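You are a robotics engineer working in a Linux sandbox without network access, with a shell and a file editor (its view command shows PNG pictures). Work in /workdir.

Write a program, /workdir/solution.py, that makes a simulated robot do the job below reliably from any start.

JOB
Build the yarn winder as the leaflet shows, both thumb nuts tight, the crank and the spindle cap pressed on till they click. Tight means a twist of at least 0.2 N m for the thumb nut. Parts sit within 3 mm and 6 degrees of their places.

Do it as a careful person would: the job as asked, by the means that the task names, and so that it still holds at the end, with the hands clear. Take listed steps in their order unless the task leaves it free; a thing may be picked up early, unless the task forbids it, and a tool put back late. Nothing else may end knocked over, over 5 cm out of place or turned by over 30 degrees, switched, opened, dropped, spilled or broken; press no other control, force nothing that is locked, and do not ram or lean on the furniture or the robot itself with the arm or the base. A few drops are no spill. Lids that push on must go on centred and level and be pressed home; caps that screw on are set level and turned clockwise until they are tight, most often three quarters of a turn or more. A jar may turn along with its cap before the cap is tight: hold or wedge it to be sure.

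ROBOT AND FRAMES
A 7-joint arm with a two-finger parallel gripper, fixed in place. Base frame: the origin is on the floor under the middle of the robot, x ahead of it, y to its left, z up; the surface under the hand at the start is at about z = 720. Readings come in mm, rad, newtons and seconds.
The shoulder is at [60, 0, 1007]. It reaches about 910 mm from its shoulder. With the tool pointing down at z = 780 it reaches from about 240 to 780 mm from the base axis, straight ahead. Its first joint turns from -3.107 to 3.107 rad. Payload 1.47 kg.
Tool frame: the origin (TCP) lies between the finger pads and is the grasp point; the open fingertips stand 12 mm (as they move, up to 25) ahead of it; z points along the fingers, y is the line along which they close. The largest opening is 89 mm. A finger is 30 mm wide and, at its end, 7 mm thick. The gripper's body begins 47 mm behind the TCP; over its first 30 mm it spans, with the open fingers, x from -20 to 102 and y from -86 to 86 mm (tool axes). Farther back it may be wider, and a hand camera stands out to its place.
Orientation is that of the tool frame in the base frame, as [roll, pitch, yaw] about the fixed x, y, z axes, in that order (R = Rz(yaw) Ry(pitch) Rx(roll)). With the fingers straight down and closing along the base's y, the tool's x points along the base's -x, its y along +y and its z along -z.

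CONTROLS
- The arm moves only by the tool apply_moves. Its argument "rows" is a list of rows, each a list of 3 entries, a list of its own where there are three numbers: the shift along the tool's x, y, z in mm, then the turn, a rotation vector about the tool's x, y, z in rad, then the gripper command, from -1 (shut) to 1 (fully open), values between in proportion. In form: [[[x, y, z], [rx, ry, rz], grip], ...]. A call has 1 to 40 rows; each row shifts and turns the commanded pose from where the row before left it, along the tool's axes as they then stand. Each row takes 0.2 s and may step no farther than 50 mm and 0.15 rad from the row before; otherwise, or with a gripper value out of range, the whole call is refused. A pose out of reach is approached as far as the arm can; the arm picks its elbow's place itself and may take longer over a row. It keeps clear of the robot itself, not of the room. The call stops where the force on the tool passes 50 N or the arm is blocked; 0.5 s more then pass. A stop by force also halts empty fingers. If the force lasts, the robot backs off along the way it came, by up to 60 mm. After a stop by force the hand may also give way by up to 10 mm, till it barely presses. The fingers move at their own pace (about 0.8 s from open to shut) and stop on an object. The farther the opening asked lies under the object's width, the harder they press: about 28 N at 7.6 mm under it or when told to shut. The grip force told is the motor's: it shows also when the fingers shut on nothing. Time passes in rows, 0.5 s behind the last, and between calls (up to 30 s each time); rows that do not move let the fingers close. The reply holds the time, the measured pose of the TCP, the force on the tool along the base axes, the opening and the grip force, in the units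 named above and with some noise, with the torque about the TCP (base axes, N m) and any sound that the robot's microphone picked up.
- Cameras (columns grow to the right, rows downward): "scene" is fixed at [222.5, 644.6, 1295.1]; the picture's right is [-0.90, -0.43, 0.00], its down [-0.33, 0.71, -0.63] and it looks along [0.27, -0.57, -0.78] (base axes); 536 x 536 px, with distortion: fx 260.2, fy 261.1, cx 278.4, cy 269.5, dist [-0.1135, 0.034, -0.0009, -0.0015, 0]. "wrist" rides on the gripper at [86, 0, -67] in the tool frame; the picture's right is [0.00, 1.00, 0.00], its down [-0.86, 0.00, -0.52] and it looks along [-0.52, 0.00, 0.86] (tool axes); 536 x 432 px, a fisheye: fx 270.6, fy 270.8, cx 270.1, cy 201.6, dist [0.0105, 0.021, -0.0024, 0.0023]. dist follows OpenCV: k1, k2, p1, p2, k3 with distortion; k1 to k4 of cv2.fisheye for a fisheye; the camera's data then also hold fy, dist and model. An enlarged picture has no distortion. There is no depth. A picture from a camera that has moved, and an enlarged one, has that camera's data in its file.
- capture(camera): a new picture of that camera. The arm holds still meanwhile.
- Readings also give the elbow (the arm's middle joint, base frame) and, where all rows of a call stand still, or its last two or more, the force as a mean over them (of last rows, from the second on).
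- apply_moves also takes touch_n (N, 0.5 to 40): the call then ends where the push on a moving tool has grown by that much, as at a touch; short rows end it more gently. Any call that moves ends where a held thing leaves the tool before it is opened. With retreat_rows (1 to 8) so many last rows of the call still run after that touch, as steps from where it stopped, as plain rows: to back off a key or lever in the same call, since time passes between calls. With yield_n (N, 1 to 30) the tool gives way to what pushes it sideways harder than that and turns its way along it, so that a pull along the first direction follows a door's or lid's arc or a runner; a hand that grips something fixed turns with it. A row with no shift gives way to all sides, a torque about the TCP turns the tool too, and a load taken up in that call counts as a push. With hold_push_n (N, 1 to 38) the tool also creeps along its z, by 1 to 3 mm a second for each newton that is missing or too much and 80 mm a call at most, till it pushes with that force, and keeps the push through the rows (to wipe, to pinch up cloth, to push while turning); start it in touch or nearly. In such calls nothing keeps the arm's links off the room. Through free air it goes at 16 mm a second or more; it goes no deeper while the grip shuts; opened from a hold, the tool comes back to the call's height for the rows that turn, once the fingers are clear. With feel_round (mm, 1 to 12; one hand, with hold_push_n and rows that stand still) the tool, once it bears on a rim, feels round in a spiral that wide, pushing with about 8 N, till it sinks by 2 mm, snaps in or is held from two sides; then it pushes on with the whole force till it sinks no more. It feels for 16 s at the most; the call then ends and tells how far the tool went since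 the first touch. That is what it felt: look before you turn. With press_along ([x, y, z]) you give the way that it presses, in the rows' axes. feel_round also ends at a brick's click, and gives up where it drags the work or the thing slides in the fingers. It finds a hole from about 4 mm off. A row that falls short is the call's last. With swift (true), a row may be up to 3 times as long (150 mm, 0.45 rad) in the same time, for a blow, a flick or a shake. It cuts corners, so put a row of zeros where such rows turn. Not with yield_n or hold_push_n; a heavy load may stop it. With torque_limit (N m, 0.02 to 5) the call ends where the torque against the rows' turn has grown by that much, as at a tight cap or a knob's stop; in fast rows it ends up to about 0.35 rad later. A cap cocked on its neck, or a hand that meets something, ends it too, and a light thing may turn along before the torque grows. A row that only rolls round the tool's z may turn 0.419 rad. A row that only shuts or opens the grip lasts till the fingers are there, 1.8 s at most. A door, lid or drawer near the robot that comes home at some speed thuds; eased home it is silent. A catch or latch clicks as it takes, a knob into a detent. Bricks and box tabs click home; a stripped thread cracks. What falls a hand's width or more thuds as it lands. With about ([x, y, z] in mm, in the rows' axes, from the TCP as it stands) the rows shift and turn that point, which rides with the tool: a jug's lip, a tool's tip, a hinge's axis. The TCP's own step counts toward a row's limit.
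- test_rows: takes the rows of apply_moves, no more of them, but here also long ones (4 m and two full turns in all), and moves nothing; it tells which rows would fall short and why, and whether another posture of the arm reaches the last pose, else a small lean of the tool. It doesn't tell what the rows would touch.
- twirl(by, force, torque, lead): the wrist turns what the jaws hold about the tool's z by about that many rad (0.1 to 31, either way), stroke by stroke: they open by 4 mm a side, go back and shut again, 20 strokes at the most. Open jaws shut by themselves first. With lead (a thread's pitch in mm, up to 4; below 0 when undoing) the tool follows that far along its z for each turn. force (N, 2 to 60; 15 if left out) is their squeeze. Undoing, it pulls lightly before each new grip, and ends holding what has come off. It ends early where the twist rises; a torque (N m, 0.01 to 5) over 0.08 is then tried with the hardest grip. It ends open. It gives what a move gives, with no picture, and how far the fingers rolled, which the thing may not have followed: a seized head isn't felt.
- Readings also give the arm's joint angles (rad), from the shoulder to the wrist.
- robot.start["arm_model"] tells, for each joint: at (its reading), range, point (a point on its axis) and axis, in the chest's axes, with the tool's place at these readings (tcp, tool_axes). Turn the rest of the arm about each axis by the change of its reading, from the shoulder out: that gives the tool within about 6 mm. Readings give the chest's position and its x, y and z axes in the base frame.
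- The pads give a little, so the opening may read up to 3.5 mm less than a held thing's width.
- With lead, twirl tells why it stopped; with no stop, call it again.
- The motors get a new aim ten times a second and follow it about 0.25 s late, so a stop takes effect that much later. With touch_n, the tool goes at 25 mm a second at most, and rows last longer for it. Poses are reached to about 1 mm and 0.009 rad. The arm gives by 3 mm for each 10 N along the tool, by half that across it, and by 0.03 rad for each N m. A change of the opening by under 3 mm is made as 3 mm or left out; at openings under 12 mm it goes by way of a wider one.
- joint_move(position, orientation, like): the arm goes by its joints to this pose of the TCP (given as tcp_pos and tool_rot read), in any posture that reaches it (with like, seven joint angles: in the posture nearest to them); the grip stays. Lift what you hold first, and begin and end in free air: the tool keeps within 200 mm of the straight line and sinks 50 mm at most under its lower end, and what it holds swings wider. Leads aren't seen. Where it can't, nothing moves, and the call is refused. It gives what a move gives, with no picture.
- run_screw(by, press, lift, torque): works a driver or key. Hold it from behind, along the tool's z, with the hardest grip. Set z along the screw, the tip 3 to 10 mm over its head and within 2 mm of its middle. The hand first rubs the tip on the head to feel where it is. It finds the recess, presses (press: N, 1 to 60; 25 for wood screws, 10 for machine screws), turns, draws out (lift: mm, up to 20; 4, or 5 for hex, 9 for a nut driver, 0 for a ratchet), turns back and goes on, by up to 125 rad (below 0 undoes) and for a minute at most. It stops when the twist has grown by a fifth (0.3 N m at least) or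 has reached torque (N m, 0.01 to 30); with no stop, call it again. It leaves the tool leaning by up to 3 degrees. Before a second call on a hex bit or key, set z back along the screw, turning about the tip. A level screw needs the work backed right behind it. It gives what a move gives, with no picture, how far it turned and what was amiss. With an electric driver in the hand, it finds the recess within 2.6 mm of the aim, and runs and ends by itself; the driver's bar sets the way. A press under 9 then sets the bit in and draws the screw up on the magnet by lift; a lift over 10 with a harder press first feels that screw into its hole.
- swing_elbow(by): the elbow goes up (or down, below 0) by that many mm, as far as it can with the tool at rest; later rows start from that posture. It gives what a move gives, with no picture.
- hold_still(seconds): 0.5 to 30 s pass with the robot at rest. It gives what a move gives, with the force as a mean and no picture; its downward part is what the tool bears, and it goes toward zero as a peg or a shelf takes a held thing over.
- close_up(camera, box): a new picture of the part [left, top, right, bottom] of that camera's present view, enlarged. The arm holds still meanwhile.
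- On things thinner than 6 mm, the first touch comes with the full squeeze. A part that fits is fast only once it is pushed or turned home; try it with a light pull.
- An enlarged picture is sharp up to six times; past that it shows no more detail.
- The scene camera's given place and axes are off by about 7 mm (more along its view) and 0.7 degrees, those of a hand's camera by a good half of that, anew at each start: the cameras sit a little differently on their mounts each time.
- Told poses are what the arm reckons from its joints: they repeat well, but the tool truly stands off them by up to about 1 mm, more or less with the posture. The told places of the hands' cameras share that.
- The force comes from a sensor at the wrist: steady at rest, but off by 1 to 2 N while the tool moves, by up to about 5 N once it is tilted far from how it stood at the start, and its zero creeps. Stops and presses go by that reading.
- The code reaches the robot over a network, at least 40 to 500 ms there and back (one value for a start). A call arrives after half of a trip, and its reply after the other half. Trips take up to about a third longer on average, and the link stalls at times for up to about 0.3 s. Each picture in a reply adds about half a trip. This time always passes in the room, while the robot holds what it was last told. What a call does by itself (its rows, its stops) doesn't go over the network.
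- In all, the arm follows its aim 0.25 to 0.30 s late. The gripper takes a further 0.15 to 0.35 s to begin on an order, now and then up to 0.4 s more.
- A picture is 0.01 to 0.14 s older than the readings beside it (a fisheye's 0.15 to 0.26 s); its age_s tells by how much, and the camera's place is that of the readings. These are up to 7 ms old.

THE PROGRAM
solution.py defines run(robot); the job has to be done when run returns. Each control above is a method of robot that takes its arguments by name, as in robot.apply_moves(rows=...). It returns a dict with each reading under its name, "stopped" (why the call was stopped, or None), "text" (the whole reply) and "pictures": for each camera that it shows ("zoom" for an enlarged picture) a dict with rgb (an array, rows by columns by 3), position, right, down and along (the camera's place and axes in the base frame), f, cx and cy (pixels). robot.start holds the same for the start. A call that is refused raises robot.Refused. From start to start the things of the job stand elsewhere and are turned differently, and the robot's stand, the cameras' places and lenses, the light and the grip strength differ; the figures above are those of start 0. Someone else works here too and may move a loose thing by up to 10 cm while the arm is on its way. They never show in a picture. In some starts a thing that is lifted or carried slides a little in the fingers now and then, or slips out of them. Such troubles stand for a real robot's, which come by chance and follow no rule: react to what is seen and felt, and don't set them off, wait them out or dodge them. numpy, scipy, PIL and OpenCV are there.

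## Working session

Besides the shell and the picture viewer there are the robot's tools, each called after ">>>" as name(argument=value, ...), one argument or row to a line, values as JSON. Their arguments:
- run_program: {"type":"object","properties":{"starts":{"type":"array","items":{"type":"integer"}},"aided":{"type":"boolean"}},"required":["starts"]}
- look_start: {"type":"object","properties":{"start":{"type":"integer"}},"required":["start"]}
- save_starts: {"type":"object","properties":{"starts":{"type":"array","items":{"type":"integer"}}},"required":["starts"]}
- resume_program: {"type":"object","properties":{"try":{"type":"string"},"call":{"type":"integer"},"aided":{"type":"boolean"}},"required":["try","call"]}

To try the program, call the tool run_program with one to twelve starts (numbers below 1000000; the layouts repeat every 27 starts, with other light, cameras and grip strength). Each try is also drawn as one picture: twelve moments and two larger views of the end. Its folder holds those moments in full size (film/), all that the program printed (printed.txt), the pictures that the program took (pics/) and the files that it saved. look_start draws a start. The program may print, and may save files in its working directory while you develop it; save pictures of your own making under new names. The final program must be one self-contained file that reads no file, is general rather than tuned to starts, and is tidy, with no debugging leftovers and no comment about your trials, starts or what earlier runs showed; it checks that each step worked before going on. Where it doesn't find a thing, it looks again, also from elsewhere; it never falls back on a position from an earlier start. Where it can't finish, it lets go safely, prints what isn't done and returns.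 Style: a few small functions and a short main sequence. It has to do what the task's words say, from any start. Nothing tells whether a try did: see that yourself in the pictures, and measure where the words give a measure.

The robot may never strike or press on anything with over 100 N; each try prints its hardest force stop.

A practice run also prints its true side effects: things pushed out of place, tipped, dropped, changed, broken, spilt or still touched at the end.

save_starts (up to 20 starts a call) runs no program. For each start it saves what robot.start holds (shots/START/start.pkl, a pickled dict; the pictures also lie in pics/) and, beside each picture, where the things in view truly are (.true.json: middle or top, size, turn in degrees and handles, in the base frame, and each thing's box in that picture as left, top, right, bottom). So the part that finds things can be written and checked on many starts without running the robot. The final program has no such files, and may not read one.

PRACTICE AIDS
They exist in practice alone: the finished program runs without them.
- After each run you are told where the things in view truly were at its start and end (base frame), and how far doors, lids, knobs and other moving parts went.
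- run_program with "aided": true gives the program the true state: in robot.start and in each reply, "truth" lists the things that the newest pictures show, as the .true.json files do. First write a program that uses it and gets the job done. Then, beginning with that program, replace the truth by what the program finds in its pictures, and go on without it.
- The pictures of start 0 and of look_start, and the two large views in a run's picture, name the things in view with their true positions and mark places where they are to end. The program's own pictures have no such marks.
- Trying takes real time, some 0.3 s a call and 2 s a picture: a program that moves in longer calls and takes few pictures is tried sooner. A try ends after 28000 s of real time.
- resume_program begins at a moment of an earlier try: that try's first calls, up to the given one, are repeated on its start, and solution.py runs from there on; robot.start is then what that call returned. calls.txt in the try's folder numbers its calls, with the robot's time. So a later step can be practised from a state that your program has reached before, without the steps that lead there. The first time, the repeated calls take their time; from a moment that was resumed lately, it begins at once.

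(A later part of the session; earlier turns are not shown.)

```bash
cd /workdir; cat src/c_vision.py src/d_search.py src/e_arm.py
```

```text
# ---------------------------------------------------------------- pictures

class View:
    """A picture, its camera, and what of the hand stands in front of it."""

    def __init__(self, picture, mount=np.eye(4), cover=()):
        left, _, right = np.linalg.svd(np.c_[picture["right"], picture["down"], picture["along"]])
        self.told = frame(picture["position"], left @ right)
        self.pose = self.told @ mount
        self.focal = np.array([picture["f"], picture.get("fy", picture["f"])])
        self.centre = np.array([picture["cx"], picture["cy"]]) - 0.5
        self.dist, self.fisheye = picture.get("dist"), picture.get("model") == "fisheye"
        self.rgb, self.cover = np.asarray(picture["rgb"]), list(cover)
        self.size = np.array(self.rgb.shape[1::-1])
        self.tone = cv2.GaussianBlur(np.sqrt(self.rgb.astype(np.float32) + 4), (0, 0), 0.8)

    def pixels(self, points):
        """Where points given in the camera's axes show."""
        x, y, z = np.moveaxis(points, -1, 0)
        k, aside = self.dist, np.hypot(x, y) + 1e-9
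        if self.fisheye:
            angle = np.arctan2(aside, z)
            scale = angle * np.polyval([*k[::-1], 1], angle ** 2) / aside
            return self.centre + self.focal * np.stack([x * scale, y * scale], -1)
        a, b = x / np.maximum(z, 1e-3), y / np.maximum(z, 1e-3)
        if k is not None:
            square = np.minimum(a * a + b * b, 4)
            scale = np.polyval([k[4], k[1], k[0], 1], square)
            a, b = (a * scale + 2 * k[2] * a * b + k[3] * (square + 2 * a * a),
                    b * scale + 2 * k[3] * a * b + k[2] * (square + 2 * b * b))
        return self.centre + self.focal * np.stack([a, b], -1)

    def project(self, points):
        return self.pixels(carry(inv(self.pose), points))

    def shows(self, pixels):
        return np.all((pixels > 3) & (pixels < self.size - 4), -1)


def sample(image, pixels):
    pixels = np.clip(pixels, -10, 5000).astype(np.float32)
    return cv2.remap(image, pixels[..., 0], pixels[..., 1], cv2.INTER_LINEAR, borderMode=cv2.BORDER_REPLICATE)


def in_sight(points, eye, things):
    """Which points the eye sees past the things, a list of (shape, pose)."""
    steps = np.r_[np.arange(0.6, 6, 0.6), np.arange(6, 30, 2), np.arange(30, 200, 4)]
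    rays = points[:, None] + unit(eye - points)[:, None] * steps[:, None]
    before_eye = steps < norm(eye - points, axis=1)[:, None] - 40
    hidden = np.zeros(len(points), bool)
    for shape, pose in things:
        local = carry(inv(pose), rays)
        for piece in shape:
            hidden |= (piece.holds(local) & before_eye).any(1)
    return ~hidden


def nearest_edges(view, pixels, normals, reach):
    """For each point, the offset along its normal to the best edge, and that edge's weight."""
    offsets = np.arange(-np.ceil(reach) - 1, np.ceil(reach) + 1.1, 0.5)
    along = normals[:, None, ::-1] * (1, -1)
    lines = pixels[:, None] + normals[:, None] * offsets[:, None]
    tone = sum(sample(view.tone, lines + k * along) for k in (-1, 0, 1)) / 3
    slope = norm(tone[:, 2:] - tone[:, :-2], axis=2)
    before, here, after, offsets = slope[:, :-2], slope[:, 1:-1], slope[:, 2:], offsets[2:-2]
    merit = ((here >= before) & (here > after)) * np.minimum(here, 1.5) * np.exp(-(offsets / reach) ** 2)
    best = np.arange(len(pixels)), merit.argmax(1)
    fine = 0.25 * (before - after)[best] / np.minimum((before - 2 * here + after)[best], -1e-6)
    return offsets[best[1]] + np.clip(fine, -0.5, 0.5), np.clip((here[best] - 0.15) / 0.5, 0, 1) * (merit[best] > 0)


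def common_shift(view, pixels, normals, reach):
    """The same for the one shift of the whole outline that lays it best on edges."""
    gap = max(1, reach / 16)
    blurred = cv2.GaussianBlur(view.tone, (0, 0), 0.7 * gap)
    shifts = np.array([s for s in product(np.arange(-16, 17) * gap, repeat=2) if np.hypot(*s) <= reach + 1])
    dx, dy = (sample(cv2.Sobel(blurred, -1, *order, scale=gap / 4), pixels[:, None] + shifts)
              for order in ((1, 0), (0, 1)))
    nx, ny = normals.T[:, :, None, None].astype(np.float32)
    across, along = norm(dx * nx + dy * ny, axis=2), norm(dx * ny - dy * nx, axis=2)
    merit = ((across - along) / (np.hypot(across, along) + 0.6)).mean(0)
    return normals @ shifts[merit.argmax()], np.ones(len(pixels))


def outline(view, shape, pose, camera, others=()):
    """The shape's edge points that the view shows, with their pixels and normals."""
    seen = inv(camera) @ pose
    points, tangents = joined([piece.edges(inv(seen)[:3, 3]) for piece in shape])
    pixels = view.pixels(carry(seen, points))
    along = unit(view.pixels(carry(seen, points + 0.1 * tangents)) - pixels)
    keep = view.shows(pixels)
    keep[keep] = in_sight(carry(pose, points[keep]), camera[:3, 3], [(shape, pose), *view.cover, *others])
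    return points[keep], pixels[keep], along[keep, ::-1] * (-1, 1)


def fit_edges(views, shape, poses, sigma, search, others=()):
    """Adjusts x, of prior spread sigma about 0, till the shape's outline lies on the views' edges.

    poses(x, view) gives the poses of shape and camera. Returns x and the share of the outline found.
    """
    sigma = np.maximum(np.array(sigma, float), 1e-6)
    x, support = np.zeros(len(sigma)), 0.0
    stages = [(common_shift, search)] * (search > 1.5)
    stages += [(nearest_edges, mm) for mm in (7, 5, 4, 3, 2.2, 1.6, 1.1, 0.7, 0.5) if mm <= max(search / 2, 1.6)]
    for finder, mm in stages:
        blocks = []
        for view in views:
            pose, camera = poses(x, view)
            points, pixels, normals = outline(view, shape, pose, camera, others)
            if len(points) < 8:
                continue
            scale = view.focal[0] / np.median(norm(carry(pose, points) - camera[:3, 3], axis=1))
            offsets, weights = finder(view, pixels, normals, max(2, mm * scale))
            moved = [view.pixels(carry(inv(c) @ p, points)) for p, c in (poses(x + d, view) for d in np.diag(sigma / 100))]
            slopes = ((np.array(moved) - pixels) * normals).sum(2).T * 100
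            blocks.append(np.c_[offsets, slopes, weights] / np.r_[[max(scale, 2)] * (len(x) + 1), 1])
        if not blocks:
            return x, 0.0
        rows = np.vstack(blocks)
        offsets, slopes, strength, change = rows[:, 0], rows[:, 1:-1], rows[:, -1], np.zeros(len(x))
        for k in range(6):
            width = max(0.15, (2 * mm if finder is common_shift else mm / 2) * 0.7 ** k)
            weights = strength / (1 + ((offsets - slopes @ change) / width) ** 2) ** 2 / 0.4 ** 2
            change = np.linalg.solve(slopes.T * weights @ slopes + np.eye(len(x)), slopes.T * weights @ offsets - x / sigma)
        x = x + change * sigma
        support = np.mean(strength * (abs(offsets - slopes @ change) < 0.3))
    return x, support


def fit_pose(views, shape, guess, sigma, search=0, others=()):
    """The shape's pose near guess; sigma holds the freedom along and about its own axes."""
    x, support = fit_edges(views, shape, lambda x, view: (guess @ nudge(x), view.pose), sigma, search, others)
    return guess @ nudge(x), support


# ---------------------------------------------------------------- searching by colour

# Hue (degrees) and its spread, then the ranges of saturation and of brightness against the table's.
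COLOURS = {
    "red": (-3, 14, (0.55, 3), (-1, 2)), "blue": (132, 22, (0.25, 3), (-1, 2)),
    "tan": (-58, 13, (0.22, 0.7), (0.15, 2)), "brown": (-42, 15, (0.2, 0.9), (-1.2, 0.4)),
    "yellow": (-80, 10, (0.85, 3), (-0.8, 2)), "brass": (-77, 11, (0.45, 1.4), (-0.6, 2)),
    "purple": (58, 25, (0.3, 3), (-1.2, 2)), "orange": (-48, 13, (0.62, 3), (-0.5, 2)),
    "black": (0, 1e4, (-1, 0.1), (-4, -0.25)), "grey": (0, 1e4, (-1, 0.1), (-0.5, 3)),
    "table": (-140, 35, (0.085, 0.33), (-1.6, 0.7))}


def within(value, limits, softness):
    return np.clip(np.minimum(value - limits[0], limits[1] - value) / softness + 0.5, 0, 1)


@lru_cache(maxsize=16)
def tints(view):
    """Hue, saturation and brightness of each pixel, with the green table as the measure."""
    logs = np.log(cv2.GaussianBlur(view.rgb.astype(np.float32), (0, 0), 0.8) + 4)
    greenish = (logs[..., 1] > np.maximum(logs[..., 0] + 0.08, logs[..., 2] + 0.02)) & (logs[..., 1] > 3.3)
    logs -= np.median(logs[greenish] if greenish.any() else logs.reshape(-1, 3), 0)
    red, green, blue = np.moveaxis(logs, -1, 0)
    chroma = (red - green - 0.13) + 1j * (blue - green - 0.11)
    return np.angle(chroma), abs(chroma), logs.max(-1)


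@lru_cache(maxsize=64)
def likeness(view, colour):
    hue, saturation, brightness = tints(view)
    middle, width, saturations, brightnesses = COLOURS[colour]
    return (np.exp(-(wrap(hue - middle * DEG) / (1.5 * width * DEG)) ** 4) * within(brightness, brightnesses, 0.2)
            * within(saturation, saturations, 0.05 + 0.15 * saturation)).astype(np.float32)


class Grid:
    """Square cells over the table."""

    def __init__(self, centre, half, cell=2.0):
        self.cell, self.count = cell, 2 * int(half / cell) + 1
        self.corner = np.array(centre[:2]) - cell * (self.count // 2)
        self.places = self.corner + cell * np.moveaxis(np.indices((self.count, self.count)), 0, -1)

    def cells(self, points):
        index = np.clip(np.rint((points[..., :2] - self.corner) / self.cell).astype(int), 0, self.count - 1)
        return index[..., 0], index[..., 1]

    def level(self, height):
        return np.dstack([self.places, np.full((self.count, self.count), TABLE + height)])


def uncovered(view, things=()):
    """1 where the picture shows neither the hand nor one of the things, else 0."""
    mask = np.ones(view.rgb.shape[:2], np.float32)
    for shape, pose in (*view.cover, *things):
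        for piece in shape:
            points = carry(inv(view.pose) @ pose, skin((piece,), 8))
            points = points[(points[:, 2] > 0) & (norm(points, axis=1) > 40)]
            if len(points) > 2:
                cv2.fillConvexPoly(mask, cv2.convexHull(np.clip(view.pixels(points), -2000, 2000).astype(np.int32)), 0)
    mask[[0, -1]] = mask[:, [0, -1]] = 0
    return cv2.erode(mask, np.ones((7, 7)))


class Scan:
    """What some views show of level slices over a grid."""

    def __init__(self, views, grid, things=()):
        self.views, self.grid = views, grid
        self.masks = [uncovered(view, things) for view in views]
        self.pixels = lru_cache(maxsize=None)(
            lambda height: [view.project(grid.level(height)).astype(np.float32) for view in views])
        self.slice = lru_cache(maxsize=None)(self.mean_likeness)

    def per_view(self, colour, height):
        """For each view, the likeness to the colour and whether it sees the cell at all."""
        pixels = self.pixels(height)
        return (np.array([sample(likeness(view, colour), at) for view, at in zip(self.views, pixels)]),
                np.array([sample(mask, at) for mask, at in zip(self.masks, pixels)]))

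    def mean_likeness(self, colour, height):
        like, seen = self.per_view(colour, height)
        return (like * seen).sum(0) / np.maximum(seen.sum(0), 1)

    def scores(self, shape, attitude):
        """For each cell, how well the shape's colours show there, and not round about."""
        total = np.zeros((self.grid.count,) * 2, np.float32)
        for colour, points, weight in probes(shape, attitude):
            for point in points:
                layer = self.slice(colour, 8 * int(np.clip(point[2], 0, 150) // 8) + 4)
                total += weight / len(points) * np.roll(layer, np.rint(-point[:2] / self.grid.cell).astype(int), (0, 1))
        return total

    def best(self, shape, attitudes, prior=1.0):
        """Yields (score, pose) for the places where the shape may stand, the likeliest first."""
        scores = np.array([self.scores(shape, attitude) for attitude in attitudes])
        top = scores.max(0) * prior
        while top.max() > 0.2:
            cell = np.unravel_index(top.argmax(), top.shape)
            yield top[cell], shift(*self.grid.places[cell], TABLE) @ attitudes[scores[:, cell[0], cell[1]].argmax()]
            top[norm(self.grid.places - self.grid.places[cell], axis=2) < 25] = 0


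def probes(shape, attitude):
    """Yields (colour, points, weight): points just within the shape, then points just round it."""
    colours = sorted({piece.colour for piece in shape} - {None})
    for colour in colours:
        points = carry(attitude, skin(tuple(piece for piece in shape if piece.colour == colour), 3))
        rim = cv2.convexHull(points[:, :2].astype(np.float32))[:, 0]
        points = points[np.random.default_rng(0).choice(len(points), 300)]
        outward = np.c_[unit(points[:, :2] - rim.mean(0)), np.zeros(len(points))]
        around = points + 7 * outward
        around = around[[cv2.pointPolygonTest(rim, tuple(point[:2]), True) < -4 for point in around]]
        yield colour, (points - 3 * outward)[:50], 1 / len(colours)
        yield colour, around[:40], -1 / len(colours)


def turned(attitude, count):
    return [turn(z=2 * np.pi * k / count) @ attitude for k in range(count)]


# ---------------------------------------------------------------- the arm

def stretch(pose):
    """The distance from shoulder to wrist that a pose needs; the arm has 649 mm."""
    flange = pose[:3, 3] - 246.8 * pose[:3, 2] - SHOULDER
    along = flange @ pose[:3, 2]
    return np.hypot(along, norm(flange - along * pose[:3, 2]) - 76)


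def twist(pose):
    """Roughly the angle of the last joint in the usual posture."""
    return wrap(bearing(pose[:3, 3]) - heading_of(pose))


def between(start, goal, pace=1.0):
    """Poses a row apart from start to goal; the wrist turns the way that its last joint allows."""
    swing = wrap(bearing(goal[:3, 3]) - bearing(start[:3, 3])) - twist(goal) + twist(start)
    if abs(wrap(swing)) < 0.5 and abs(swing) > np.pi and min(abs(twist(start)), abs(twist(goal))) > 2.95:
        swing = wrap(swing)
    rest, way = step_of(inv(start) @ turn(z=-swing) @ goal)[3:], goal[:3, 3] - start[:3, 3]
    count = max(1, int(np.ceil(max(norm(way) / 40, (abs(swing) + norm(rest)) / 0.14) / pace)))
    return [frame(start[:3, 3] + way * k, (turn(z=swing * k) @ start @ turn(*rest * k))[:3, :3])
            for k in np.arange(1, count + 1) / count]


class Arm:
    def __init__(self, robot):
        self.robot, self.opening, self.mount = robot, OPEN, np.eye(4)
        self.note(robot.start)
        self.aim, self.settled, self.landings = self.pose, True, 0
        self.lens = View(robot.start["pictures"]["wrist"])
        self.camera = inv(self.pose) @ self.lens.told

    def note(self, reply):
        self.reply, self.width = reply, reply["grip_width"]
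        self.pose = frame(reply["tcp_pos"], Rotation.from_euler("xyz", reply["tool_rot"]).as_matrix())

    def rows(self, poses):
        steps = [step_of(inv(a) @ b) for a, b in zip([self.aim, *poses], poses)]
        return [[step[:3].tolist(), step[3:].tolist(), 2 * self.opening / OPEN - 1] for step in steps]

    def follow(self, poses, **options):
        """Moves through the poses; tells whether the last one was reached with no stop.

        The robot doesn't tell its commanded pose, so aim is drawn toward where free moves land.
        """
        self.settled, start = False, self.aim
        for k in range(0, len(poses), 40):
            self.note(self.robot.apply_moves(rows=self.rows(poses[k:k + 40]), **options))
            self.aim = poses[k:k + 40][-1]
            miss = step_of(inv(self.aim) @ self.pose)
            if self.reply["stopped"] or "hold_push_n" in options or norm(miss[:3]) > 6 or norm(miss[3:]) > 0.06:
                self.aim, self.landings = self.pose, 0
                return False
        if not options and norm(self.aim[:3, 3] - start[:3, 3]) > 15:
            self.landings += 1
            self.aim = self.aim @ nudge(miss * max(1 / (self.landings + 0.5), 0.25))
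        return True

    def line(self, goal, pace=1.0, **options):
        return self.follow(between(self.aim, goal, pace), **options)

    def can_follow(self, poses):
        return not self.robot.test_rows(rows=self.rows(poses)).get("would fall short")

    def take_posture(self, goal):
        """Goes by the joints to a pose in free air, with the elbow up."""
        usual = [bearing(goal[:3, 3]), 0, 0, 1.9, 0, 1.2, twist(goal)]
        angles = Rotation.from_matrix(goal[:3, :3]).as_euler("xyz")
        self.note(self.robot.joint_move(position=goal[:3, 3].tolist(), orientation=angles.tolist(),
                                        like=[float(angle) for angle in usual]))
        self.aim, self.settled, self.landings = goal, False, 0

    def set_fingers(self, opening):
        self.opening = float(np.clip(opening, 0, OPEN))
        self.follow([self.aim] * 2)

    def rest(self):
        if not self.settled:
            self.note(self.robot.hold_still(seconds=0.5))
            self.settled = True

    def look(self, target=None, field=None):
        """The wrist camera's view, enlarged to a field round a target if one is given."""
        self.rest()
        cover = [(hand_shape(round(self.width), round(fingertip(self.width))), self.pose)]
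        if target is None:
            return View(self.robot.capture(camera="wrist")["pictures"]["wrist"], self.mount, cover)
        target = carry(inv(self.pose @ self.camera @ self.mount), target)
        half = np.clip(self.lens.focal[0] * field / norm(target) / 2, 30, 210)
        centre = np.clip(self.lens.pixels(target), half, self.lens.size - half)
        box = [int(value) for value in (*(centre - half), *(centre + half))]
        return View(self.robot.close_up(camera="wrist", box=box)["pictures"]["zoom"], self.mount, cover)

    def viewpoint(self, target, distance, heading, lean):
        """The pose of the tool from which its camera looks straight at the target."""
        camera = tool((0, 0, 0), heading, lean) @ self.camera
        return tool(target - distance * camera[:3, 2] - camera[:3, 3], heading, lean)
```

```bash
cd /workdir; cat src/f_room.py src/g_plan.py
```

```text
# ---------------------------------------------------------------- the room

def grown(image, mm, cell):
    size = 2 * int(round(mm / cell)) + 1
    return cv2.dilate(image, cv2.getStructuringElement(cv2.MORPH_ELLIPSE, (size, size)))


def distance_to(mask, cell):
    return cell * cv2.distanceTransform((~mask).astype(np.uint8), cv2.DIST_L2, 5)


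def blobs(mask, least):
    """The connected parts of a mask that have at least so many cells."""
    _, labels, stats, _ = cv2.connectedComponentsWithStats(mask.astype(np.uint8))
    return mask & (stats[labels, cv2.CC_STAT_AREA] >= least)


class Room:
    """The table's walls, the known things on it, and a height for whatever else stands there."""

    def __init__(self, base):
        self.base, self.grid = base, Grid(base[:3, 3], 500)
        self.things = {"base": (BASE, base)}
        self.walls, self.top, self.hidden, self.bulky, self.clutter = [], None, None, None, None

    def measure(self, scan):
        like, seen = scan.per_view("table", 0)
        green = cv2.morphologyEx(((like * seen).max(0) > 0.6).astype(np.uint8), cv2.MORPH_OPEN, np.ones((4, 4)))
        green = blobs(green > 0, 3000)
        hull = cv2.convexHull(np.argwhere(green)[:, ::-1].astype(np.int32))
        self.top = cv2.fillConvexPoly(np.zeros(green.shape, np.uint8), hull, 1) > 0
        self.hidden = ~green & (distance_to(~self.top, self.grid.cell) > 16)
        thick = distance_to(distance_to(~self.hidden, self.grid.cell) > 65, self.grid.cell) < 95
        self.bulky = self.hidden & thick
        corners = self.grid.places[tuple(cv2.approxPolyDP(hull, 2.5, True)[:, 0, ::-1].T)]
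        self.walls = []
        for a, b in zip(corners, np.roll(corners, 1, 0)):
            inward = unit(np.array([a[1] - b[1], b[0] - a[0], 0]))
            inward *= np.sign(inward[:2] @ (self.base[:2, 3] - a))
            if norm(b - a) > 220 and inward[:2] @ (SHOULDER[:2] - a) > 100:
                self.walls.append((inward, inward[:2] @ a - 5))

    def relief(self, things):
        heights = np.zeros(self.grid.places.shape[:2], np.float32)
        for shape, pose in things:
            points = carry(pose, skin(shape, 1.5))
            np.maximum.at(heights, self.grid.cells(points), points[:, 2] - TABLE)
        return heights

    def others(self, *left_out):
        return [thing for key, thing in self.things.items() if key not in left_out]

    def size_up_clutter(self, views):
        """Small unknown things count as 45 mm high; big ones rise toward the back, like the leaflet."""
        unexplained = Scan(views, self.grid, self.others()).per_view("table", 0)[1].max(0) > 0.9
        known = distance_to(self.relief(self.others()) > 1, self.grid.cell)
        unknown = self.hidden & (known > 3) & (self.bulky | blobs(self.hidden & unexplained & (known > 8), 25))
        self.clutter, behind = 45 * unknown.astype(np.float32), unknown & self.bulky
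        for depth in range(0, 96, 4):
            behind = behind & np.roll(unknown, np.rint(self.base[:2, 1] * depth / self.grid.cell).astype(int), (0, 1))
            self.clutter = np.maximum(self.clutter, behind * np.float32(2.8 * (depth + 4)))


class Space:
    """Tells how near points come to the walls and to the given things."""

    def __init__(self, room, things, clutter=True):
        self.grid, self.walls = room.grid, room.walls
        heights = np.maximum(room.relief(things), room.clutter * clutter)
        self.maps = {mm: TABLE + grown(heights, mm, self.grid.cell) for mm in (2, 6, 12, 22)}

    def depth(self, points, margin):
        """How far the points lie under the things' tops, with the things widened by the margin."""
        return (self.maps[margin][self.grid.cells(points)] - points[:, 2]).max()

    def wall_gap(self, points):
        return min([(points @ inward).min() - offset for inward, offset in self.walls], default=np.inf)

    def risk(self, points):
        gap = self.wall_gap(points)
        for margin, risk in ((12, 0), (6, 1), (2, 4)):
            if gap > margin + 2 and self.depth(points, margin) < -0.9:
                return risk
        return np.inf

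    def freed(self, pose, body):
        """The pose drawn in from the walls and from the arm's limit, and raised clear of all things."""
        start = pose
        for _ in range(3):
            inward = unit((SHOULDER - pose[:3, 3]) * (1, 1, 0))
            pose = shift(*inward * 1.15 * max(stretch(pose) - 641, 0)) @ pose
            for inward, offset in self.walls:
                pose = shift(*inward * max(20 + offset - (carry(pose, body) @ inward).min(), 0)) @ pose
            pose = shift(z=max(self.depth(carry(pose, body), 22) + 20, start[2, 3] - pose[2, 3])) @ pose
        return pose

    def route(self, start, goal, body):
        """Poses that carry the body from over start to over goal, rising once and sinking once."""
        poses = [self.freed(pose, body) for pose in (start, *between(start, goal))]
        needed = np.array([pose[2, 3] for pose in poses])
        needed[1:-1] = np.max([needed[:-2], needed[1:-1], needed[2:]], 0)
        heights = np.minimum(np.maximum.accumulate(needed), np.maximum.accumulate(needed[::-1])[::-1])
        return [shift(z=height - pose[2, 3]) @ pose for pose, height in zip(poses, heights)]


@lru_cache(maxsize=None)
def hand_points(opening, width):
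    """The hand's surface at this opening, with the fingers as long as they get in closing to width."""
    return skin(hand_shape(opening, max(fingertip(opening), fingertip(width))), 5)


def hand_at(pose, opening, width):
    """These points at a pose; those far from the fingertips are set lower, as they are less well known."""
    points = hand_points(opening, width)
    return carry(pose, points) + np.outer(0.05 * np.minimum(points[:, 2] - 10, 0), Z)


# ---------------------------------------------------------------- choosing a grasp

# Where a thing meets the pads: across them, back from their tips, and what that costs.
PAD_SPOTS = ((0, 12, 0), (0, 6, 0.6), (0, 3.2, 1.5), (-8, 6, 1.5), (8, 6, 1.5), (-12, 3.2, 3), (12, 3.2, 3))


@dataclass
class Plan:
    cost: float
    width: float
    opening: float
    pick: np.ndarray        # the tool's pose as it takes the part
    place: np.ndarray       # and as it puts it down


def grasps(part):
    """Yields (cost, width, the tool's pose in the part's frame)."""
    for rank, (point, across, width) in enumerate(part.grips):
        ahead = -Z if across[2] == 0 else X
        for side, angle, (aside, depth, cost) in product((1, -1), range(0, 360, 10), PAD_SPOTS):
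            axes = frame(point, np.c_[np.cross(side * across, ahead), side * across, ahead])
            if side == 1 or part.turns == 1:
                yield rank + cost, width, axes @ turn(y=angle * DEG) @ shift(-aside, 0, depth - fingertip(width))


def awkwardness(pose):
    lean = np.arcsin(np.clip(pose[2, 0], -1, 1))
    if not -42 * DEG < lean < 64 * DEG or pose[2, 2] > -0.4 or abs(pose[2, 1]) > 0.25 or abs(twist(pose)) > 2.85:
        return np.inf
    reach = max(stretch(pose), stretch(shift(z=50) @ pose))
    return np.inf if reach > 643 else 4 * lean ** 2 + 2 * abs(lean) + 0.25 * twist(pose) ** 2 + max(reach - 625, 0) / 10


def easiest(poses, grasp, opening, width, space, own_space):
    """Of the part's poses, the one where this grasp is easiest, as (cost, the tool's pose).

    poses holds (cost, pose); own_space holds the part alone, at the first of them.
    """
    best = np.inf, None
    for cost, k in sorted((cost + awkwardness(pose @ grasp), k) for k, (cost, pose) in enumerate(poses)):
        if cost >= best[0]:
            break
        cost += space.risk(hand_at(poses[k][1] @ grasp, opening, width))
        if cost < best[0] and own_space.depth(hand_at(poses[0][1] @ grasp, opening, width), 2) < -0.9:
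            best = cost, poses[k][1] @ grasp
    return best


def plans(room, part, goals):
    """Ways to take the part from where it lies to one of the goals, (cost, pose), the best first."""
    here = room.things[part][1]
    space = Space(room, room.others(part))
    ends = [([(0, here @ turn(z=2 * np.pi * k / part.turns)) for k in range(part.turns)],
             Space(room, [(part.shape, here)], False)), (goals, Space(room, [(part.shape, goals[0][1])], False))]
    found = []
    for cost, width, grasp in sorted(grasps(part), key=lambda entry: entry[0] + 3 * (1 + (here @ entry[2])[2, 2])):
        opening, poses = width + 15, []
        for end, own_space in ends:
            if cost < (found[7].cost if len(found) > 7 else np.inf):
                more, pose = easiest(end, grasp, opening, width, space, own_space)
                cost, poses = cost + more, [*poses, pose]
        if len(poses) == 2 and cost < np.inf:
            found = sorted([*found, Plan(cost, width, opening, *poses)], key=lambda plan: plan.cost)
    return found[:8]
```

```bash
cd /workdir; cat src/h_bench.py src/i_job.py src/z_dev.py
```

```text
# ---------------------------------------------------------------- finding things

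UPRIGHT = np.eye(4)
CRANK_LYING = [shift(z=12) @ turn(x=4.6 * DEG) @ turn(y=side * np.pi / 2) for side in (-1, 1)]
GUIDE_SOCKETS = shift(30, 0, 8), shift(-30, 0, 8)
GUIDE_STAND = (*GUIDE_BLOCK, *[Rod([(24, 8), (56, 8)], colour, x) for colour, x in (("purple", 30), ("orange", -30))])


def attitudes(part):
    """The ways in which the part may rest on the table."""
    if part is CRANK:
        return [way for attitude in (*CRANK_LYING, UPRIGHT) for way in turned(attitude, 24)]
    return turned(shift(z=10), 72) if part is BRIDGE else [UPRIGHT]


def calibrate(arm, views, base, searches):
    """Fits the base's pose and the wrist camera's mount together; gives the pose and the fit's support."""
    for search in searches:
        base = shift(z=TABLE - base[2, 3]) @ base
        x, support = fit_edges(views, BASE, lambda x, view: (base @ nudge(x), view.told @ arm.mount @ nudge(x[6:])),
                               [8, 8, 0.4, 0, 0, 0.05, 4, 4, 6, 0.01, 0.01, 0.01], search)
        base, arm.mount = base @ nudge(x), arm.mount @ nudge(x[6:])
    return base, support


def table_bearing(robot):
    """The way from the shoulder to the middle of the table within reach."""
    scan = Scan([View(robot.start["pictures"]["scene"])], Grid(SHOULDER, 700, 10))
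    green = (scan.slice("table", 0) > 0.6) & (norm(scan.grid.places - SHOULDER[:2], axis=2) < 700)
    if green.sum() < 200:
        raise Trouble("the table is not in sight")
    return bearing(np.median(scan.grid.places[green], 0))


def find_base(arm):
    ahead = table_bearing(arm.robot)
    for swing in (0, -20, 20):
        way = ahead + swing * DEG
        view = arm.viewpoint((*SHOULDER[:2] + 520 * np.array([np.cos(way), np.sin(way)]), TABLE), 480, way, 28 * DEG)
        if swing == 0:
            spot = view[:3, 3] - 80 * np.array([np.cos(way), np.sin(way), 0])
            arm.line(frame(spot, (turn(z=way - bearing(arm.pose[:3, 3])) @ arm.pose)[:3, :3]))
            arm.take_posture(tool(spot, way))
        arm.line(view)
        wide = arm.look()
        for score, guess in islice(Scan([wide], Grid(view[:3, 3], 450, 4)).best(BASE, turned(UPRIGHT, 60)), 1):
            if score > 0.62:
                return fit_pose([wide], BASE, guess, [8, 8, 6, 0, 0, 0.06], 14)[0]
    raise Trouble("the base is not in sight")


def overview(arm, base):
    """Wide views of the table and near views of the base, from three sides and high above all things."""
    wide, near = [], []
    for x, y, distance, swing, lean in ((-20, -60, 430, 0, 28), (-90, -20, 410, 90, 18), (130, -40, 410, -90, 18)):
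        target = carry(base, (x, y, 0))
        arm.line(arm.viewpoint(target, distance, bearing(target) + swing * DEG, lean * DEG))
        wide.append(arm.look())
        near.append(arm.look(carry(base, (22, 0, 22)), 370))
    return wide, near


def likeliest(room, scan, shape, ways, left_out=(), prior=1.0):
    """Yields (score, pose) for free places of the table where the shape seems to be."""
    free = room.top & ~room.bulky & (grown(room.relief(room.others(*left_out)), 6, room.grid.cell) < 1)
    far = norm(room.grid.places - room.base[:2, 3], axis=2)
    return scan.best(shape, ways, free * prior * np.clip(1.6 - far / 500, 0, 1))


def take_stock(room, views, parts):
    """Finds these loose parts, the most distinct first, and then what else stands about."""
    scan = Scan(views, room.grid)
    if room.top is None:
        room.measure(scan)
    if "block" not in room.things:
        for _, pose in islice(likeliest(room, scan, GUIDE_STAND, turned(UPRIGHT, 60)), 1):
            room.things["block"] = GUIDE_BLOCK, pose
            room.things.update({part: (part.shape, pose @ socket) for part, socket in zip(GUIDES, GUIDE_SOCKETS)})
    for part in (RED, BLUE, PLATTER, CONE, SPINDLE, BRIDGE, CRANK, *NUTS, CAP):
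        for _, pose in islice(likeliest(room, scan, part.shape, attitudes(part)), int(part in parts)):
            room.things[part] = part.shape, pose
    if BRIDGE in room.things and "rest" not in room.things:
        room.things["rest"] = BRIDGE_REST, shift(z=-10) @ room.things[BRIDGE][1]
    if room.clutter is None:
        room.size_up_clutter(views)


def survey(arm):
    base = find_base(arm)
    wide, near = overview(arm, base)
    base, support = calibrate(arm, near, base, (14, 14, 8, 3))
    if support < 0.45:
        raise Trouble("the base does not look as it should")
    for view in wide:
        view.pose = view.told @ arm.mount
    room = Room(base)
    take_stock(room, wide, STEPS)
    for x, swing in ((-40, 140), (90, 60), (-30, -50), (80, -140)):
        target = carry(base, (x, 0, 22))
        if approach(arm, room, arm.viewpoint(target, 240, bearing(target) - swing * DEG, 0)):
            near.append(arm.look(target, 240))
    room.base = calibrate(arm, near, base, (3, 0))[0]
    room.things["base"] = BASE, room.base
    return room


def body(arm, load=None):
    """Points of the hand, and of the part that it holds, in the tool's frame."""
    points = hand_points(int(max(arm.width, arm.opening)), 20)
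    return points if load is None else np.vstack([points, carry(load[1], skin(load[0], 4))])


def approach(arm, room, goal, load=None):
    """Travels over all things to the nearest free pose above the goal."""
    route = Space(room, room.others()).route(arm.aim, goal, body(arm, load))
    lifted = shift(z=route[0][2, 3] - arm.aim[2, 3]) @ arm.aim
    if lifted[2, 3] > arm.aim[2, 3] + 1:
        arm.line(lifted)
    return arm.follow([pose for a, b in zip([arm.aim, *route], route) for pose in between(a, b, 1.05)])


def inspect(arm, room, target):
    """Takes the camera to where it looks down on the target."""
    space, best = Space(room, room.others()), (np.inf, None)
    for swing, lean in product(range(-90, 91, 30), (15, 28, 40)):
        wish = arm.viewpoint(target, 270, bearing(target) + swing * DEG, lean * DEG)
        pose = space.freed(wish, body(arm))
        cost = norm(pose[:3, 3] - wish[:3, 3]) + abs(lean - 28) + 15 * abs(twist(pose) - twist(arm.aim)) + abs(swing) / 6
        best = min(best, (cost, pose), key=lambda entry: entry[0])
    approach(arm, room, best[1])


def middle(part, pose):
    points = skin(part.shape, 4)
    return carry(pose, (points.min(0) + points.max(0)) / 2), norm(np.ptp(points, axis=0))


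def measure(arm, room, part, guess, search, any_turn=False):
    """Fits a resting part in an enlarged picture; gives its pose and the fit's support."""
    centre, size = middle(part, guess)
    view = arm.look(centre, 0.85 * size + 30)
    turns = [0]
    if any_turn and not part.round:
        turns = (0, np.pi) if part is BRIDGE else np.arange(3) * 2 * np.pi / 3 / part.turns if part.turns > 2 else [0]
    fits = []
    for angle in turns:
        start = guess @ turn(z=angle)
        poses = lambda x, view: (frame(start[:3, 3] + x[:3], (turn(z=x[3]) @ start)[:3, :3]), view.pose)
        x, support = fit_edges([view], part.shape, poses, [5, 5, 0.1, 0 if part.round else 0.1], search, room.others(part))
        fits.append((poses(x, view)[0], support))
    return max(fits, key=lambda fit: fit[1])


def locate(arm, room, part):
    """Looks for the part near where it was last seen, and measures it."""
    last = room.things[part][1]
    inspect(arm, room, middle(part, last)[0])
    scan = Scan([arm.look()], room.grid)
    near = norm(room.grid.places - last[:2, 3], axis=2)
    if part in GUIDES:
        guesses = [(1, last)]
    else:
        guesses = likeliest(room, scan, part.shape, attitudes(part), (part, "rest") if part is BRIDGE else (part,),
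                            np.clip(1 - near / 600, 0, 1) * (near < 150))
    for _, guess in islice(guesses, 2):
        pose, support = measure(arm, room, part, guess, 7, True)
        if support > 0.3:
            room.things[part] = part.shape, pose
            return
    raise Trouble("it is not where it was")


# ---------------------------------------------------------------- handling parts

def seats(room, part):
    """The poses in which the part may go home; a gear's teeth have to meet its neighbour's gaps."""
    seat = room.base @ part.seat
    mate = {BLUE: RED, SPINDLE: BLUE}.get(part)
    if mate:
        mate_turn = yaw(inv(room.base) @ room.things[mate][1])
        seat = seat @ turn(z=np.pi + (np.pi - mate_turn * mate.turns) / part.turns)
    return [(0, seat @ turn(z=2 * np.pi * k / part.turns)) for k in range(part.turns)]


def spare_places(room, part, attitude):
    """Poses on free stretches of the table, well within reach."""
    taken = ~room.top | (np.maximum(room.relief(room.others(part)), room.clutter) > 1)
    reach = norm(room.grid.places - SHOULDER[:2], axis=2)
    merit = np.minimum(distance_to(taken, room.grid.cell), 80) - abs(reach - 560) / 8
    merit -= norm(room.grid.places - room.base[:2, 3], axis=2) / 20 + 100 * (distance_to(taken, room.grid.cell) < 48)
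    places = []
    for _ in range(4):
        cell = np.unravel_index(merit.argmax(), merit.shape)
        spot = room.grid.places[cell]
        for way in turned(attitude, 24):
            places.append((-merit[cell] / 20, shift(*spot - middle(part, way)[0][:2], TABLE) @ way))
        merit[norm(room.grid.places - spot, axis=2) < 60] = -np.inf
    lowest = min(cost for cost, _ in places)
    return [(cost - lowest, pose) for cost, pose in places]


def choose(arm, room, part, goals):
    for plan in plans(room, part, goals):
        over = [shift(z=60) @ plan.pick, plan.pick, shift(z=80) @ plan.pick, shift(z=part.entry + 30) @ plan.place, plan.place]
        if arm.can_follow([pose for a, b in zip([arm.aim, *over], over) for pose in between(a, b, 4)]):
            return plan


def take(arm, room, part, plan):
    """Grasps the part; gives its pose in the tool's frame."""
    planned = room.things[part][1]
    arm.set_fingers(plan.opening)
    approach(arm, room, plan.pick @ shift(z=-75))
    pose, support = measure(arm, room, part, planned, 3)
    if support < 0.25:
        raise Trouble("it has moved")
    pick = pose @ inv(planned) @ plan.pick
    approach(arm, room, pick)
    arm.line(frame((*pick[:2, 3], arm.aim[2, 3]), pick[:3, :3]))
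    if not arm.line(pick, touch_n=6):
        raise Trouble("the fingers met something")
    again, support = measure(arm, room, part, pose, 3)
    if support < 0.25 or norm(again[:3, 3] - pose[:3, 3]) > 2:
        raise Trouble("it has moved")
    pose = again
    arm.set_fingers(0)
    if not -5 < arm.width - plan.width < 2.5:
        arm.set_fingers(plan.opening)
        raise Trouble("the grasp missed")
    del room.things[part]
    held = inv(arm.pose) @ pose
    return shift(y=(inv(plan.pick) @ planned)[1, 3] - held[1, 3]) @ held


def measure_held(arm, part, held, search=4):
    """Fits the part as it sits between the pads, where it may have slid or swung."""
    centre, size = middle(part, arm.pose @ held)
    view, pads = arm.look(centre, 0.85 * size + 30), shift(z=12)
    sigma = [1, 0.3, 1.5, 0.004, 0.03, 0.003 if part.round else 0.01]
    poses = lambda x, view: (arm.pose @ pads @ nudge(x) @ inv(pads) @ held, view.pose)
    x, support = fit_edges([view], part.shape, poses, sigma, search)
    return pads @ nudge(x) @ inv(pads) @ held, support


def let_go(arm, room, part, held, opening):
    room.things[part] = part.shape, arm.pose @ held
    arm.set_fingers(opening)
    approach(arm, room, arm.aim)


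def move_aside(arm, room, part):
    """Sets the part down upright in a free place, or else just as it lies."""
    here = room.things[part][1]
    for attitude in (UPRIGHT, frame((0, 0, here[2, 3] - TABLE), here[:3, :3])):
        plan = choose(arm, room, part, spare_places(room, part, attitude))
        if plan:
            held = take(arm, room, part, plan)
            approach(arm, room, plan.place, (part.shape, held))
            arm.line(shift(z=10) @ plan.place)
            arm.line(shift(z=-3) @ plan.place, touch_n=3)
            return let_go(arm, room, part, held, plan.opening)
    raise Trouble("there is no way to grasp it")


def lower(arm, seat, held, force):
    """Lowers the held part toward its seat till it bears; gives the height that is left."""
    arm.line(shift(z=-2.5) @ seat @ inv(held), touch_n=force)
    return (arm.pose @ held)[2, 3] - seat[2, 3]


def screw_on(arm, room, part, seat, held):
    def swung(angle):
        return [seat @ turn(z=a) @ inv(seat) @ arm.aim for a in spread(0, angle, 0.14)[1:]]
    print("off", (inv(seat) @ arm.pose @ held)[:3, 3])
    for k in range(60):
        arm.follow(swung(-1.2), hold_push_n=3, torque_limit=0.25)
        if k < 8 or k % 4 == 0 or arm.reply['stopped']: print(k, (inv(seat) @ arm.pose @ held)[:3, 3], arm.reply["stopped"], arm.reply["wrist_torque"], arm.reply["ft_force"], arm.width)
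        if arm.reply["stopped"] and "torque" in arm.reply["stopped"] or arm.width < 20:
            break
        arm.set_fingers(34)
        arm.follow(swung(1.2))
        arm.set_fingers(0)


def press(arm, force):
    arm.follow([arm.aim] * 10, hold_push_n=force, press_along=(-arm.aim[2, :3]).tolist())


def put_on(arm, room, part, plan):
    seat = plan.place @ inv(plan.pick) @ room.things[part][1]
    held = take(arm, room, part, plan)
    over = shift(z=part.entry + 12) @ seat
    approach(arm, room, over @ inv(held), (part.shape, held))
    held, support = measure_held(arm, part, held)
    arm.line(frame((*(over @ inv(held))[:2, 3], arm.aim[2, 3]), (over @ inv(held))[:3, :3]))
    gap = lower(arm, seat, held, 8)
    print(part.name, "gap", round(gap, 2))
    if part in NUTS:
        screw_on(arm, room, part, seat, held)
    if part in (CRANK, CAP, *GUIDES):
        for force in (15, 25, 35):
            press(arm, force)
            gap = (arm.pose @ held)[2, 3] - seat[2, 3]
            print(force, round(gap, 2), arm.reply["text"].split("chest axes")[1][60:])
            if "click" in arm.reply["text"] or gap < 0.5:
                break
    let_go(arm, room, part, held, plan.opening)
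    pose, support = measure(arm, room, part, seat, 0)
    room.things[part] = part.shape, pose


def fit_on(arm, room, part):
    for _ in range(5):
        try:
            locate(arm, room, part)
            plan = choose(arm, room, part, seats(room, part))
            if plan:
                return put_on(arm, room, part, plan)
            move_aside(arm, room, part)
        except Trouble as trouble:
            print(f"{part.name}: {trouble}")


def run(robot):
    arm = Arm(robot)
    room = survey(arm)
    for part in STEPS:
        if part is not NUTS[1]:
            fit_on(arm, room, part)cat: src/z_dev.py: No such file or directory
```

```bash
cd /workdir; cat z_dev.py; cat dev.py; cat tmp/tp.py; ls; ls runs
```

```text
# ==== development hooks (not part of the final program)
import pickle as _pk, sys as _sys
np.set_printoptions(precision=2, suppress=True, linewidth=200)
_log = open("log.txt", "w") if __name__ != "solution_check" else None
_n = [0]
def L(*a): print(*a, file=_log, flush=True)
def _d(P): return "(%.1f %.1f %.1f h%.1f l%.1f)" % (*P[:3, 3], heading_of(P) / DEG, np.arcsin(np.clip(P[2, 0], -1, 1)) / DEG)
_KNOWN = {'stopped','text','clock','tcp_pos','tool_rot','ft_force','wrist_torque','grip_width','gripper_force','joint angles','elbow','chest position','chest axes','truth','pictures','scene','wrist','arm_model'}
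class _Robot:
    def __init__(s, r): s._r = r; s.start = r.start; s.Refused = r.Refused; s.k = 0
    def __getattr__(s, name):
        def call(**kw):
            rep = getattr(s._r, name)(**kw); s.k += 1
            who = [f.f_code.co_name for f in (_sys._getframe(i) for i in range(1, 6))]
            who = [w for w in who if w not in ("follow", "line", "call", "<lambda>", "w", "rest")][:2]
            if name == "test_rows": L("  #%d test" % s.k, rep["text"][:200])
            elif "tcp_pos" in rep and (name != "hold_still" or kw["seconds"] > .5):
                P = frame(rep["tcp_pos"], Rotation.from_euler("xyz", rep["tool_rot"]).as_matrix())
                L("  #%d" % s.k, "<".join(who), name[:5], len(kw.get("rows", "")), {k: v for k, v in kw.items() if k not in ("rows", "position", "orientation", "like")} or "", "t%.0f" % rep["clock"], _d(P), "F", rep["ft_force"], "T", rep["wrist_torque"], "w", rep["grip_width"], rep["stopped"] or "",
                  {k: v for k, v in rep.items() if k not in _KNOWN and not k.startswith("joints")} or "", "q", np.round(rep["joint angles"], 1).tolist() if "approach" in who else "")
            return rep
        return call
_fit = fit_edges
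_fits = []
def fit_edges(views, shape, poses, sigma, search, others=()):
    x, sup = _fit(views, shape, poses, sigma, search, others)
    _n[0] += 1; name = next((p.name for p in STEPS if p.shape is shape), "base"); who = _sys._getframe(1).f_code.co_name
    L("  fit%d" % _n[0], who, name, np.array(x) * np.where(np.array(sigma) < .2, 1e3, 1) * (np.array(sigma) > 0), "sup %.2f" % sup, "" if who == "calibrate" else poses(x, views[-1])[0][:3, 3])
    v = views[-1]; pose, cam = poses(x, v); im = v.rgb[:, :, ::-1].copy()
    for u in outline(v, shape, pose, cam, others)[1]: cv2.circle(im, (int(u[0] * 16), int(u[1] * 16)), 14, (0, 255, 0), -1, cv2.LINE_AA, 4)
    cv2.putText(im, "%d %s %s %.2f" % (_n[0], who, name, sup), (4, 24), 0, .8, (255, 255, 255), 2)
    cv2.imwrite("fit%03d.jpg" % _n[0], im)
    return x, sup
def _wrapf(name, show):
    f = globals()[name]
    def w(*a, **k):
        r = f(*a, **k); show(r, *a); return r
    globals()[name] = w
def _cv(v): return dict(rgb=v.rgb, told=v.told, pose=v.pose, focal=v.focal, centre=v.centre, dist=v.dist, fisheye=v.fisheye, tool=v.cover[0][1] if v.cover else None, width=float(v.cover[0][0][-3].low[1] * 2) if v.cover else None)
_views = []
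_look = Arm.look
def _look2(self, *a):
    v = _look(self, *a); c = _cv(v); c["call"] = self.robot.k; c["who"] = _sys._getframe(1).f_code.co_name; del c["rgb"]; _views.append(c); return v
Arm.look = _look2
_wrapf("choose", lambda r, arm, room, part, goals: L("PLAN", part.name, r and ("%.1f" % r.cost, r.width, _d(r.pick), _d(r.place))))
_wrapf("take_stock", lambda r, room, *a: L("STOCK", {getattr(k, "name", k): np.round(v[1][:2, 3]).tolist() for k, v in room.things.items()}))
_wrapf("calibrate", lambda r, arm, *a: L("CAL", step_of(r[0]) * [1, 1, 1, 1, 1, 1 / DEG], step_of(arm.mount) * [1, 1, 1, 1e3, 1e3, 1e3]))
_run = run
def run(robot):
    try: _run(_Robot(robot))
    finally: _pk.dump(_views, open("views.pkl", "wb"))
"""offline helpers: exec the sources"""
import glob, json, pickle, sys, time
for _f in sorted(glob.glob('/workdir/src/[a-y]_*.py')): exec(compile(open(_f).read(), _f, 'exec'))
np.set_printoptions(precision=2, suppress=True, linewidth=160)
def pic(run, n):
    f = glob.glob(f'/workdir/runs/{run}*/pics/{n:03d}_*.json')[0]
    c = {k: (np.array(v) if isinstance(v, list) else v) for k, v in json.load(open(f)).items()}
    c['rgb'] = cv2.imread(f[:-4]+'png')[:, :, ::-1].copy(); return c
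def draw(view, shape, pose, s=1, img=None, col=(0,255,0), others=()):
    im = cv2.resize(view.rgb[:, :, ::-1], None, fx=s, fy=s, interpolation=cv2.INTER_CUBIC) if img is None else img
    for u in outline(view, shape, pose, view.pose, others)[1]:
        cv2.circle(im, (int(((u[0]+.5)*s-.5)*16), int(((u[1]+.5)*s-.5)*16)), 14, col, -1, cv2.LINE_AA, 4)
    return im
def sheet(ims, cols, size, out='/workdir/tmp/a.png'):
    o = []
    for a in ims:
        h, w = a.shape[:2]; s = size/max(h, w); a = cv2.resize(a, (int(w*s), int(h*s)), interpolation=cv2.INTER_AREA)
        b = np.zeros((size, size, 3), np.uint8); b[:a.shape[0], :a.shape[1]] = a; o.append(b)
    while len(o) % cols: o.append(o[0]*0)
    cv2.imwrite(out, np.vstack([np.hstack(o[i:i+cols]) for i in range(0, len(o), cols)]))
def fit_dims(views, make, D, pose, sigma, search=3, rounds=(3,2,1.5,1,.7,.5,.5)):
    """coordinate-wise dims fit by numeric derivative of edge points (same count assumed)"""
    keys = list(D); d = np.array([D[k] for k in keys], float); d0=d.copy()
    pose, sup = fit_pose(views, make(D), pose, sigma, search)
    errs=[np.zeros(3) for v in views]
    for mm in rounds:
        A=[];b=[];W=[]; n=len(d)+6+3*len(views)
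        for i,v in enumerate(views):
            def px(z, keep=None):
                P=shift(*(errs[i]+z[len(d)+6+3*i:][:3]))@pose@nudge(z[len(d):len(d)+6]); sh=make(dict(zip(keys,d+z[:len(d)])))
                p,t=joined([q.edges(carry(inv(P),v.pose[:3,3])) for q in sh]); return carry(P,p),carry(P,p+.1*t),sh,P
            w,w2,sh,P=px(np.zeros(n)); u=v.project(w); N=unit(v.project(w2)-u)[:,::-1]*(-1,1)
            k=v.shows(u)&in_sight(w,v.pose[:3,3],[(sh,P)]); sc=v.focal[0]/np.median(norm(w-v.pose[:3,3],axis=1))
            o,wt=nearest_edges(v,u[k],N[k],max(2,mm*sc)); J=np.zeros((k.sum(),n))
            for j in list(range(len(d)+6))+list(range(len(d)+6+3*i,len(d)+9+3*i)):
                for e in (1e-4,-1e-4):
                    q=px(np.eye(n)[j]*e)[0]
                    if len(q)==len(w): J[:,j]=((v.project(q)-u)*N).sum(1)[k]/e; break
            A.append(J/sc);b.append(o/sc);W.append(wt)
        A=np.vstack(A);b=np.concatenate(b);W=np.concatenate(W); pr=np.r_[[1.5]*len(d),np.maximum(sigma,1e-6),[.1]*3*len(views)]; z=np.zeros(n)
        cur=np.r_[d-d0,np.zeros(6),np.concatenate(errs)]
        for it in range(6):
            w=W/(1+((b-A@z)/max(.15,mm/2*.7**it))**2)**2/.3**2
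            z=np.linalg.solve(A.T*w@A+np.diag(1/pr**2),A.T*w@b-cur/pr**2)
        d=d+z[:len(d)]; pose=pose@nudge(z[len(d):len(d)+6]); errs=[e+z[len(d)+6+3*i:][:3] for i,e in enumerate(errs)]
    return dict(zip(keys,d.round(2).tolist())), pose
def load_survey(run):
    S = pickle.load(open(glob.glob(f'/workdir/runs/{run}/survey.pkl')[0], 'rb'))
    V = [View(s['pic'], cover=[(hand_shape(89, 12), s['tool'])]) for s in S[1:]]
    return S[0]['base'], View(S[0]['pic']), V[0::2], V[1::2]
def truth(start):
    T = {}
    for s in (start % 27, start % 27 + 27):
        for f in glob.glob(f'/workdir/shots/{s}/pics/*.true.json'):
            got = {}
            for t in json.load(open(f))['things']: got.setdefault(t['name'], []).append(t)
            for k, v in got.items():
                if len(v) > len(T.get(k, [])): T[k] = v
    return T
def room_pic(room):
    H = np.maximum(room.relief(room.others()), room.clutter)
    im = cv2.applyColorMap(np.clip(np.sqrt(H)*15, 0, 255).astype(np.uint8), cv2.COLORMAP_TURBO); im[~room.top] //= 3
    for n, o in room.walls: im[room.grid.places @ n[:2] < o] = 200
    return im[::-1, ::-1].copy()
def desc(P): return '(%.0f %.0f %.0f h%.0f l%.0f)' % (*P[:3,3], heading_of(P)/DEG, np.arcsin(P[2,0])/DEG)
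exec(open('/workdir/dev.py').read())
class A: pass
ims=[]
for r in ('013_start0','013_start13'):
    base,scene,wide,near=load_survey(r); arm=A(); arm.mount=np.eye(4)
    base,sup=calibrate(arm,near,base,(14,14,8,3))
    for v in wide: v.pose=v.told@arm.mount
    room=Room(base); t=time.time(); take_stock(room,wide,STEPS); print(time.time()-t,room.walls)
    ims.append(room_pic(room))
    for p in STEPS:
        t=time.time(); seat=base@p.seat
        P=plans(room,p,[(0,seat@turn(z=2*np.pi*k/p.turns)) for k in range(p.turns)])
        print(p.name,room.things[p][1][:2,3].round(),len(P),[(round(float(q.cost),1),q.width,desc(q.pick),desc(q.place)) for q in P[:1]],round(time.time()-t,1))
        room.things[p]=p.shape,seat
sheet(ims,2,600)
__pycache__
build.sh
dev.py
fitlib.py
lib0.py
lib1.py
mont.py
pics
runs
shots
solution.py
src
start0
tmp
z_dev.py
002_start1
004_start20
005_start20
006_start0
007_start0
008_start0
009_start0
010_start0
011_start8
012_start14
013_start0
013_start13
013_start14
014_start0
015_start0
016_start0
017_start0
```

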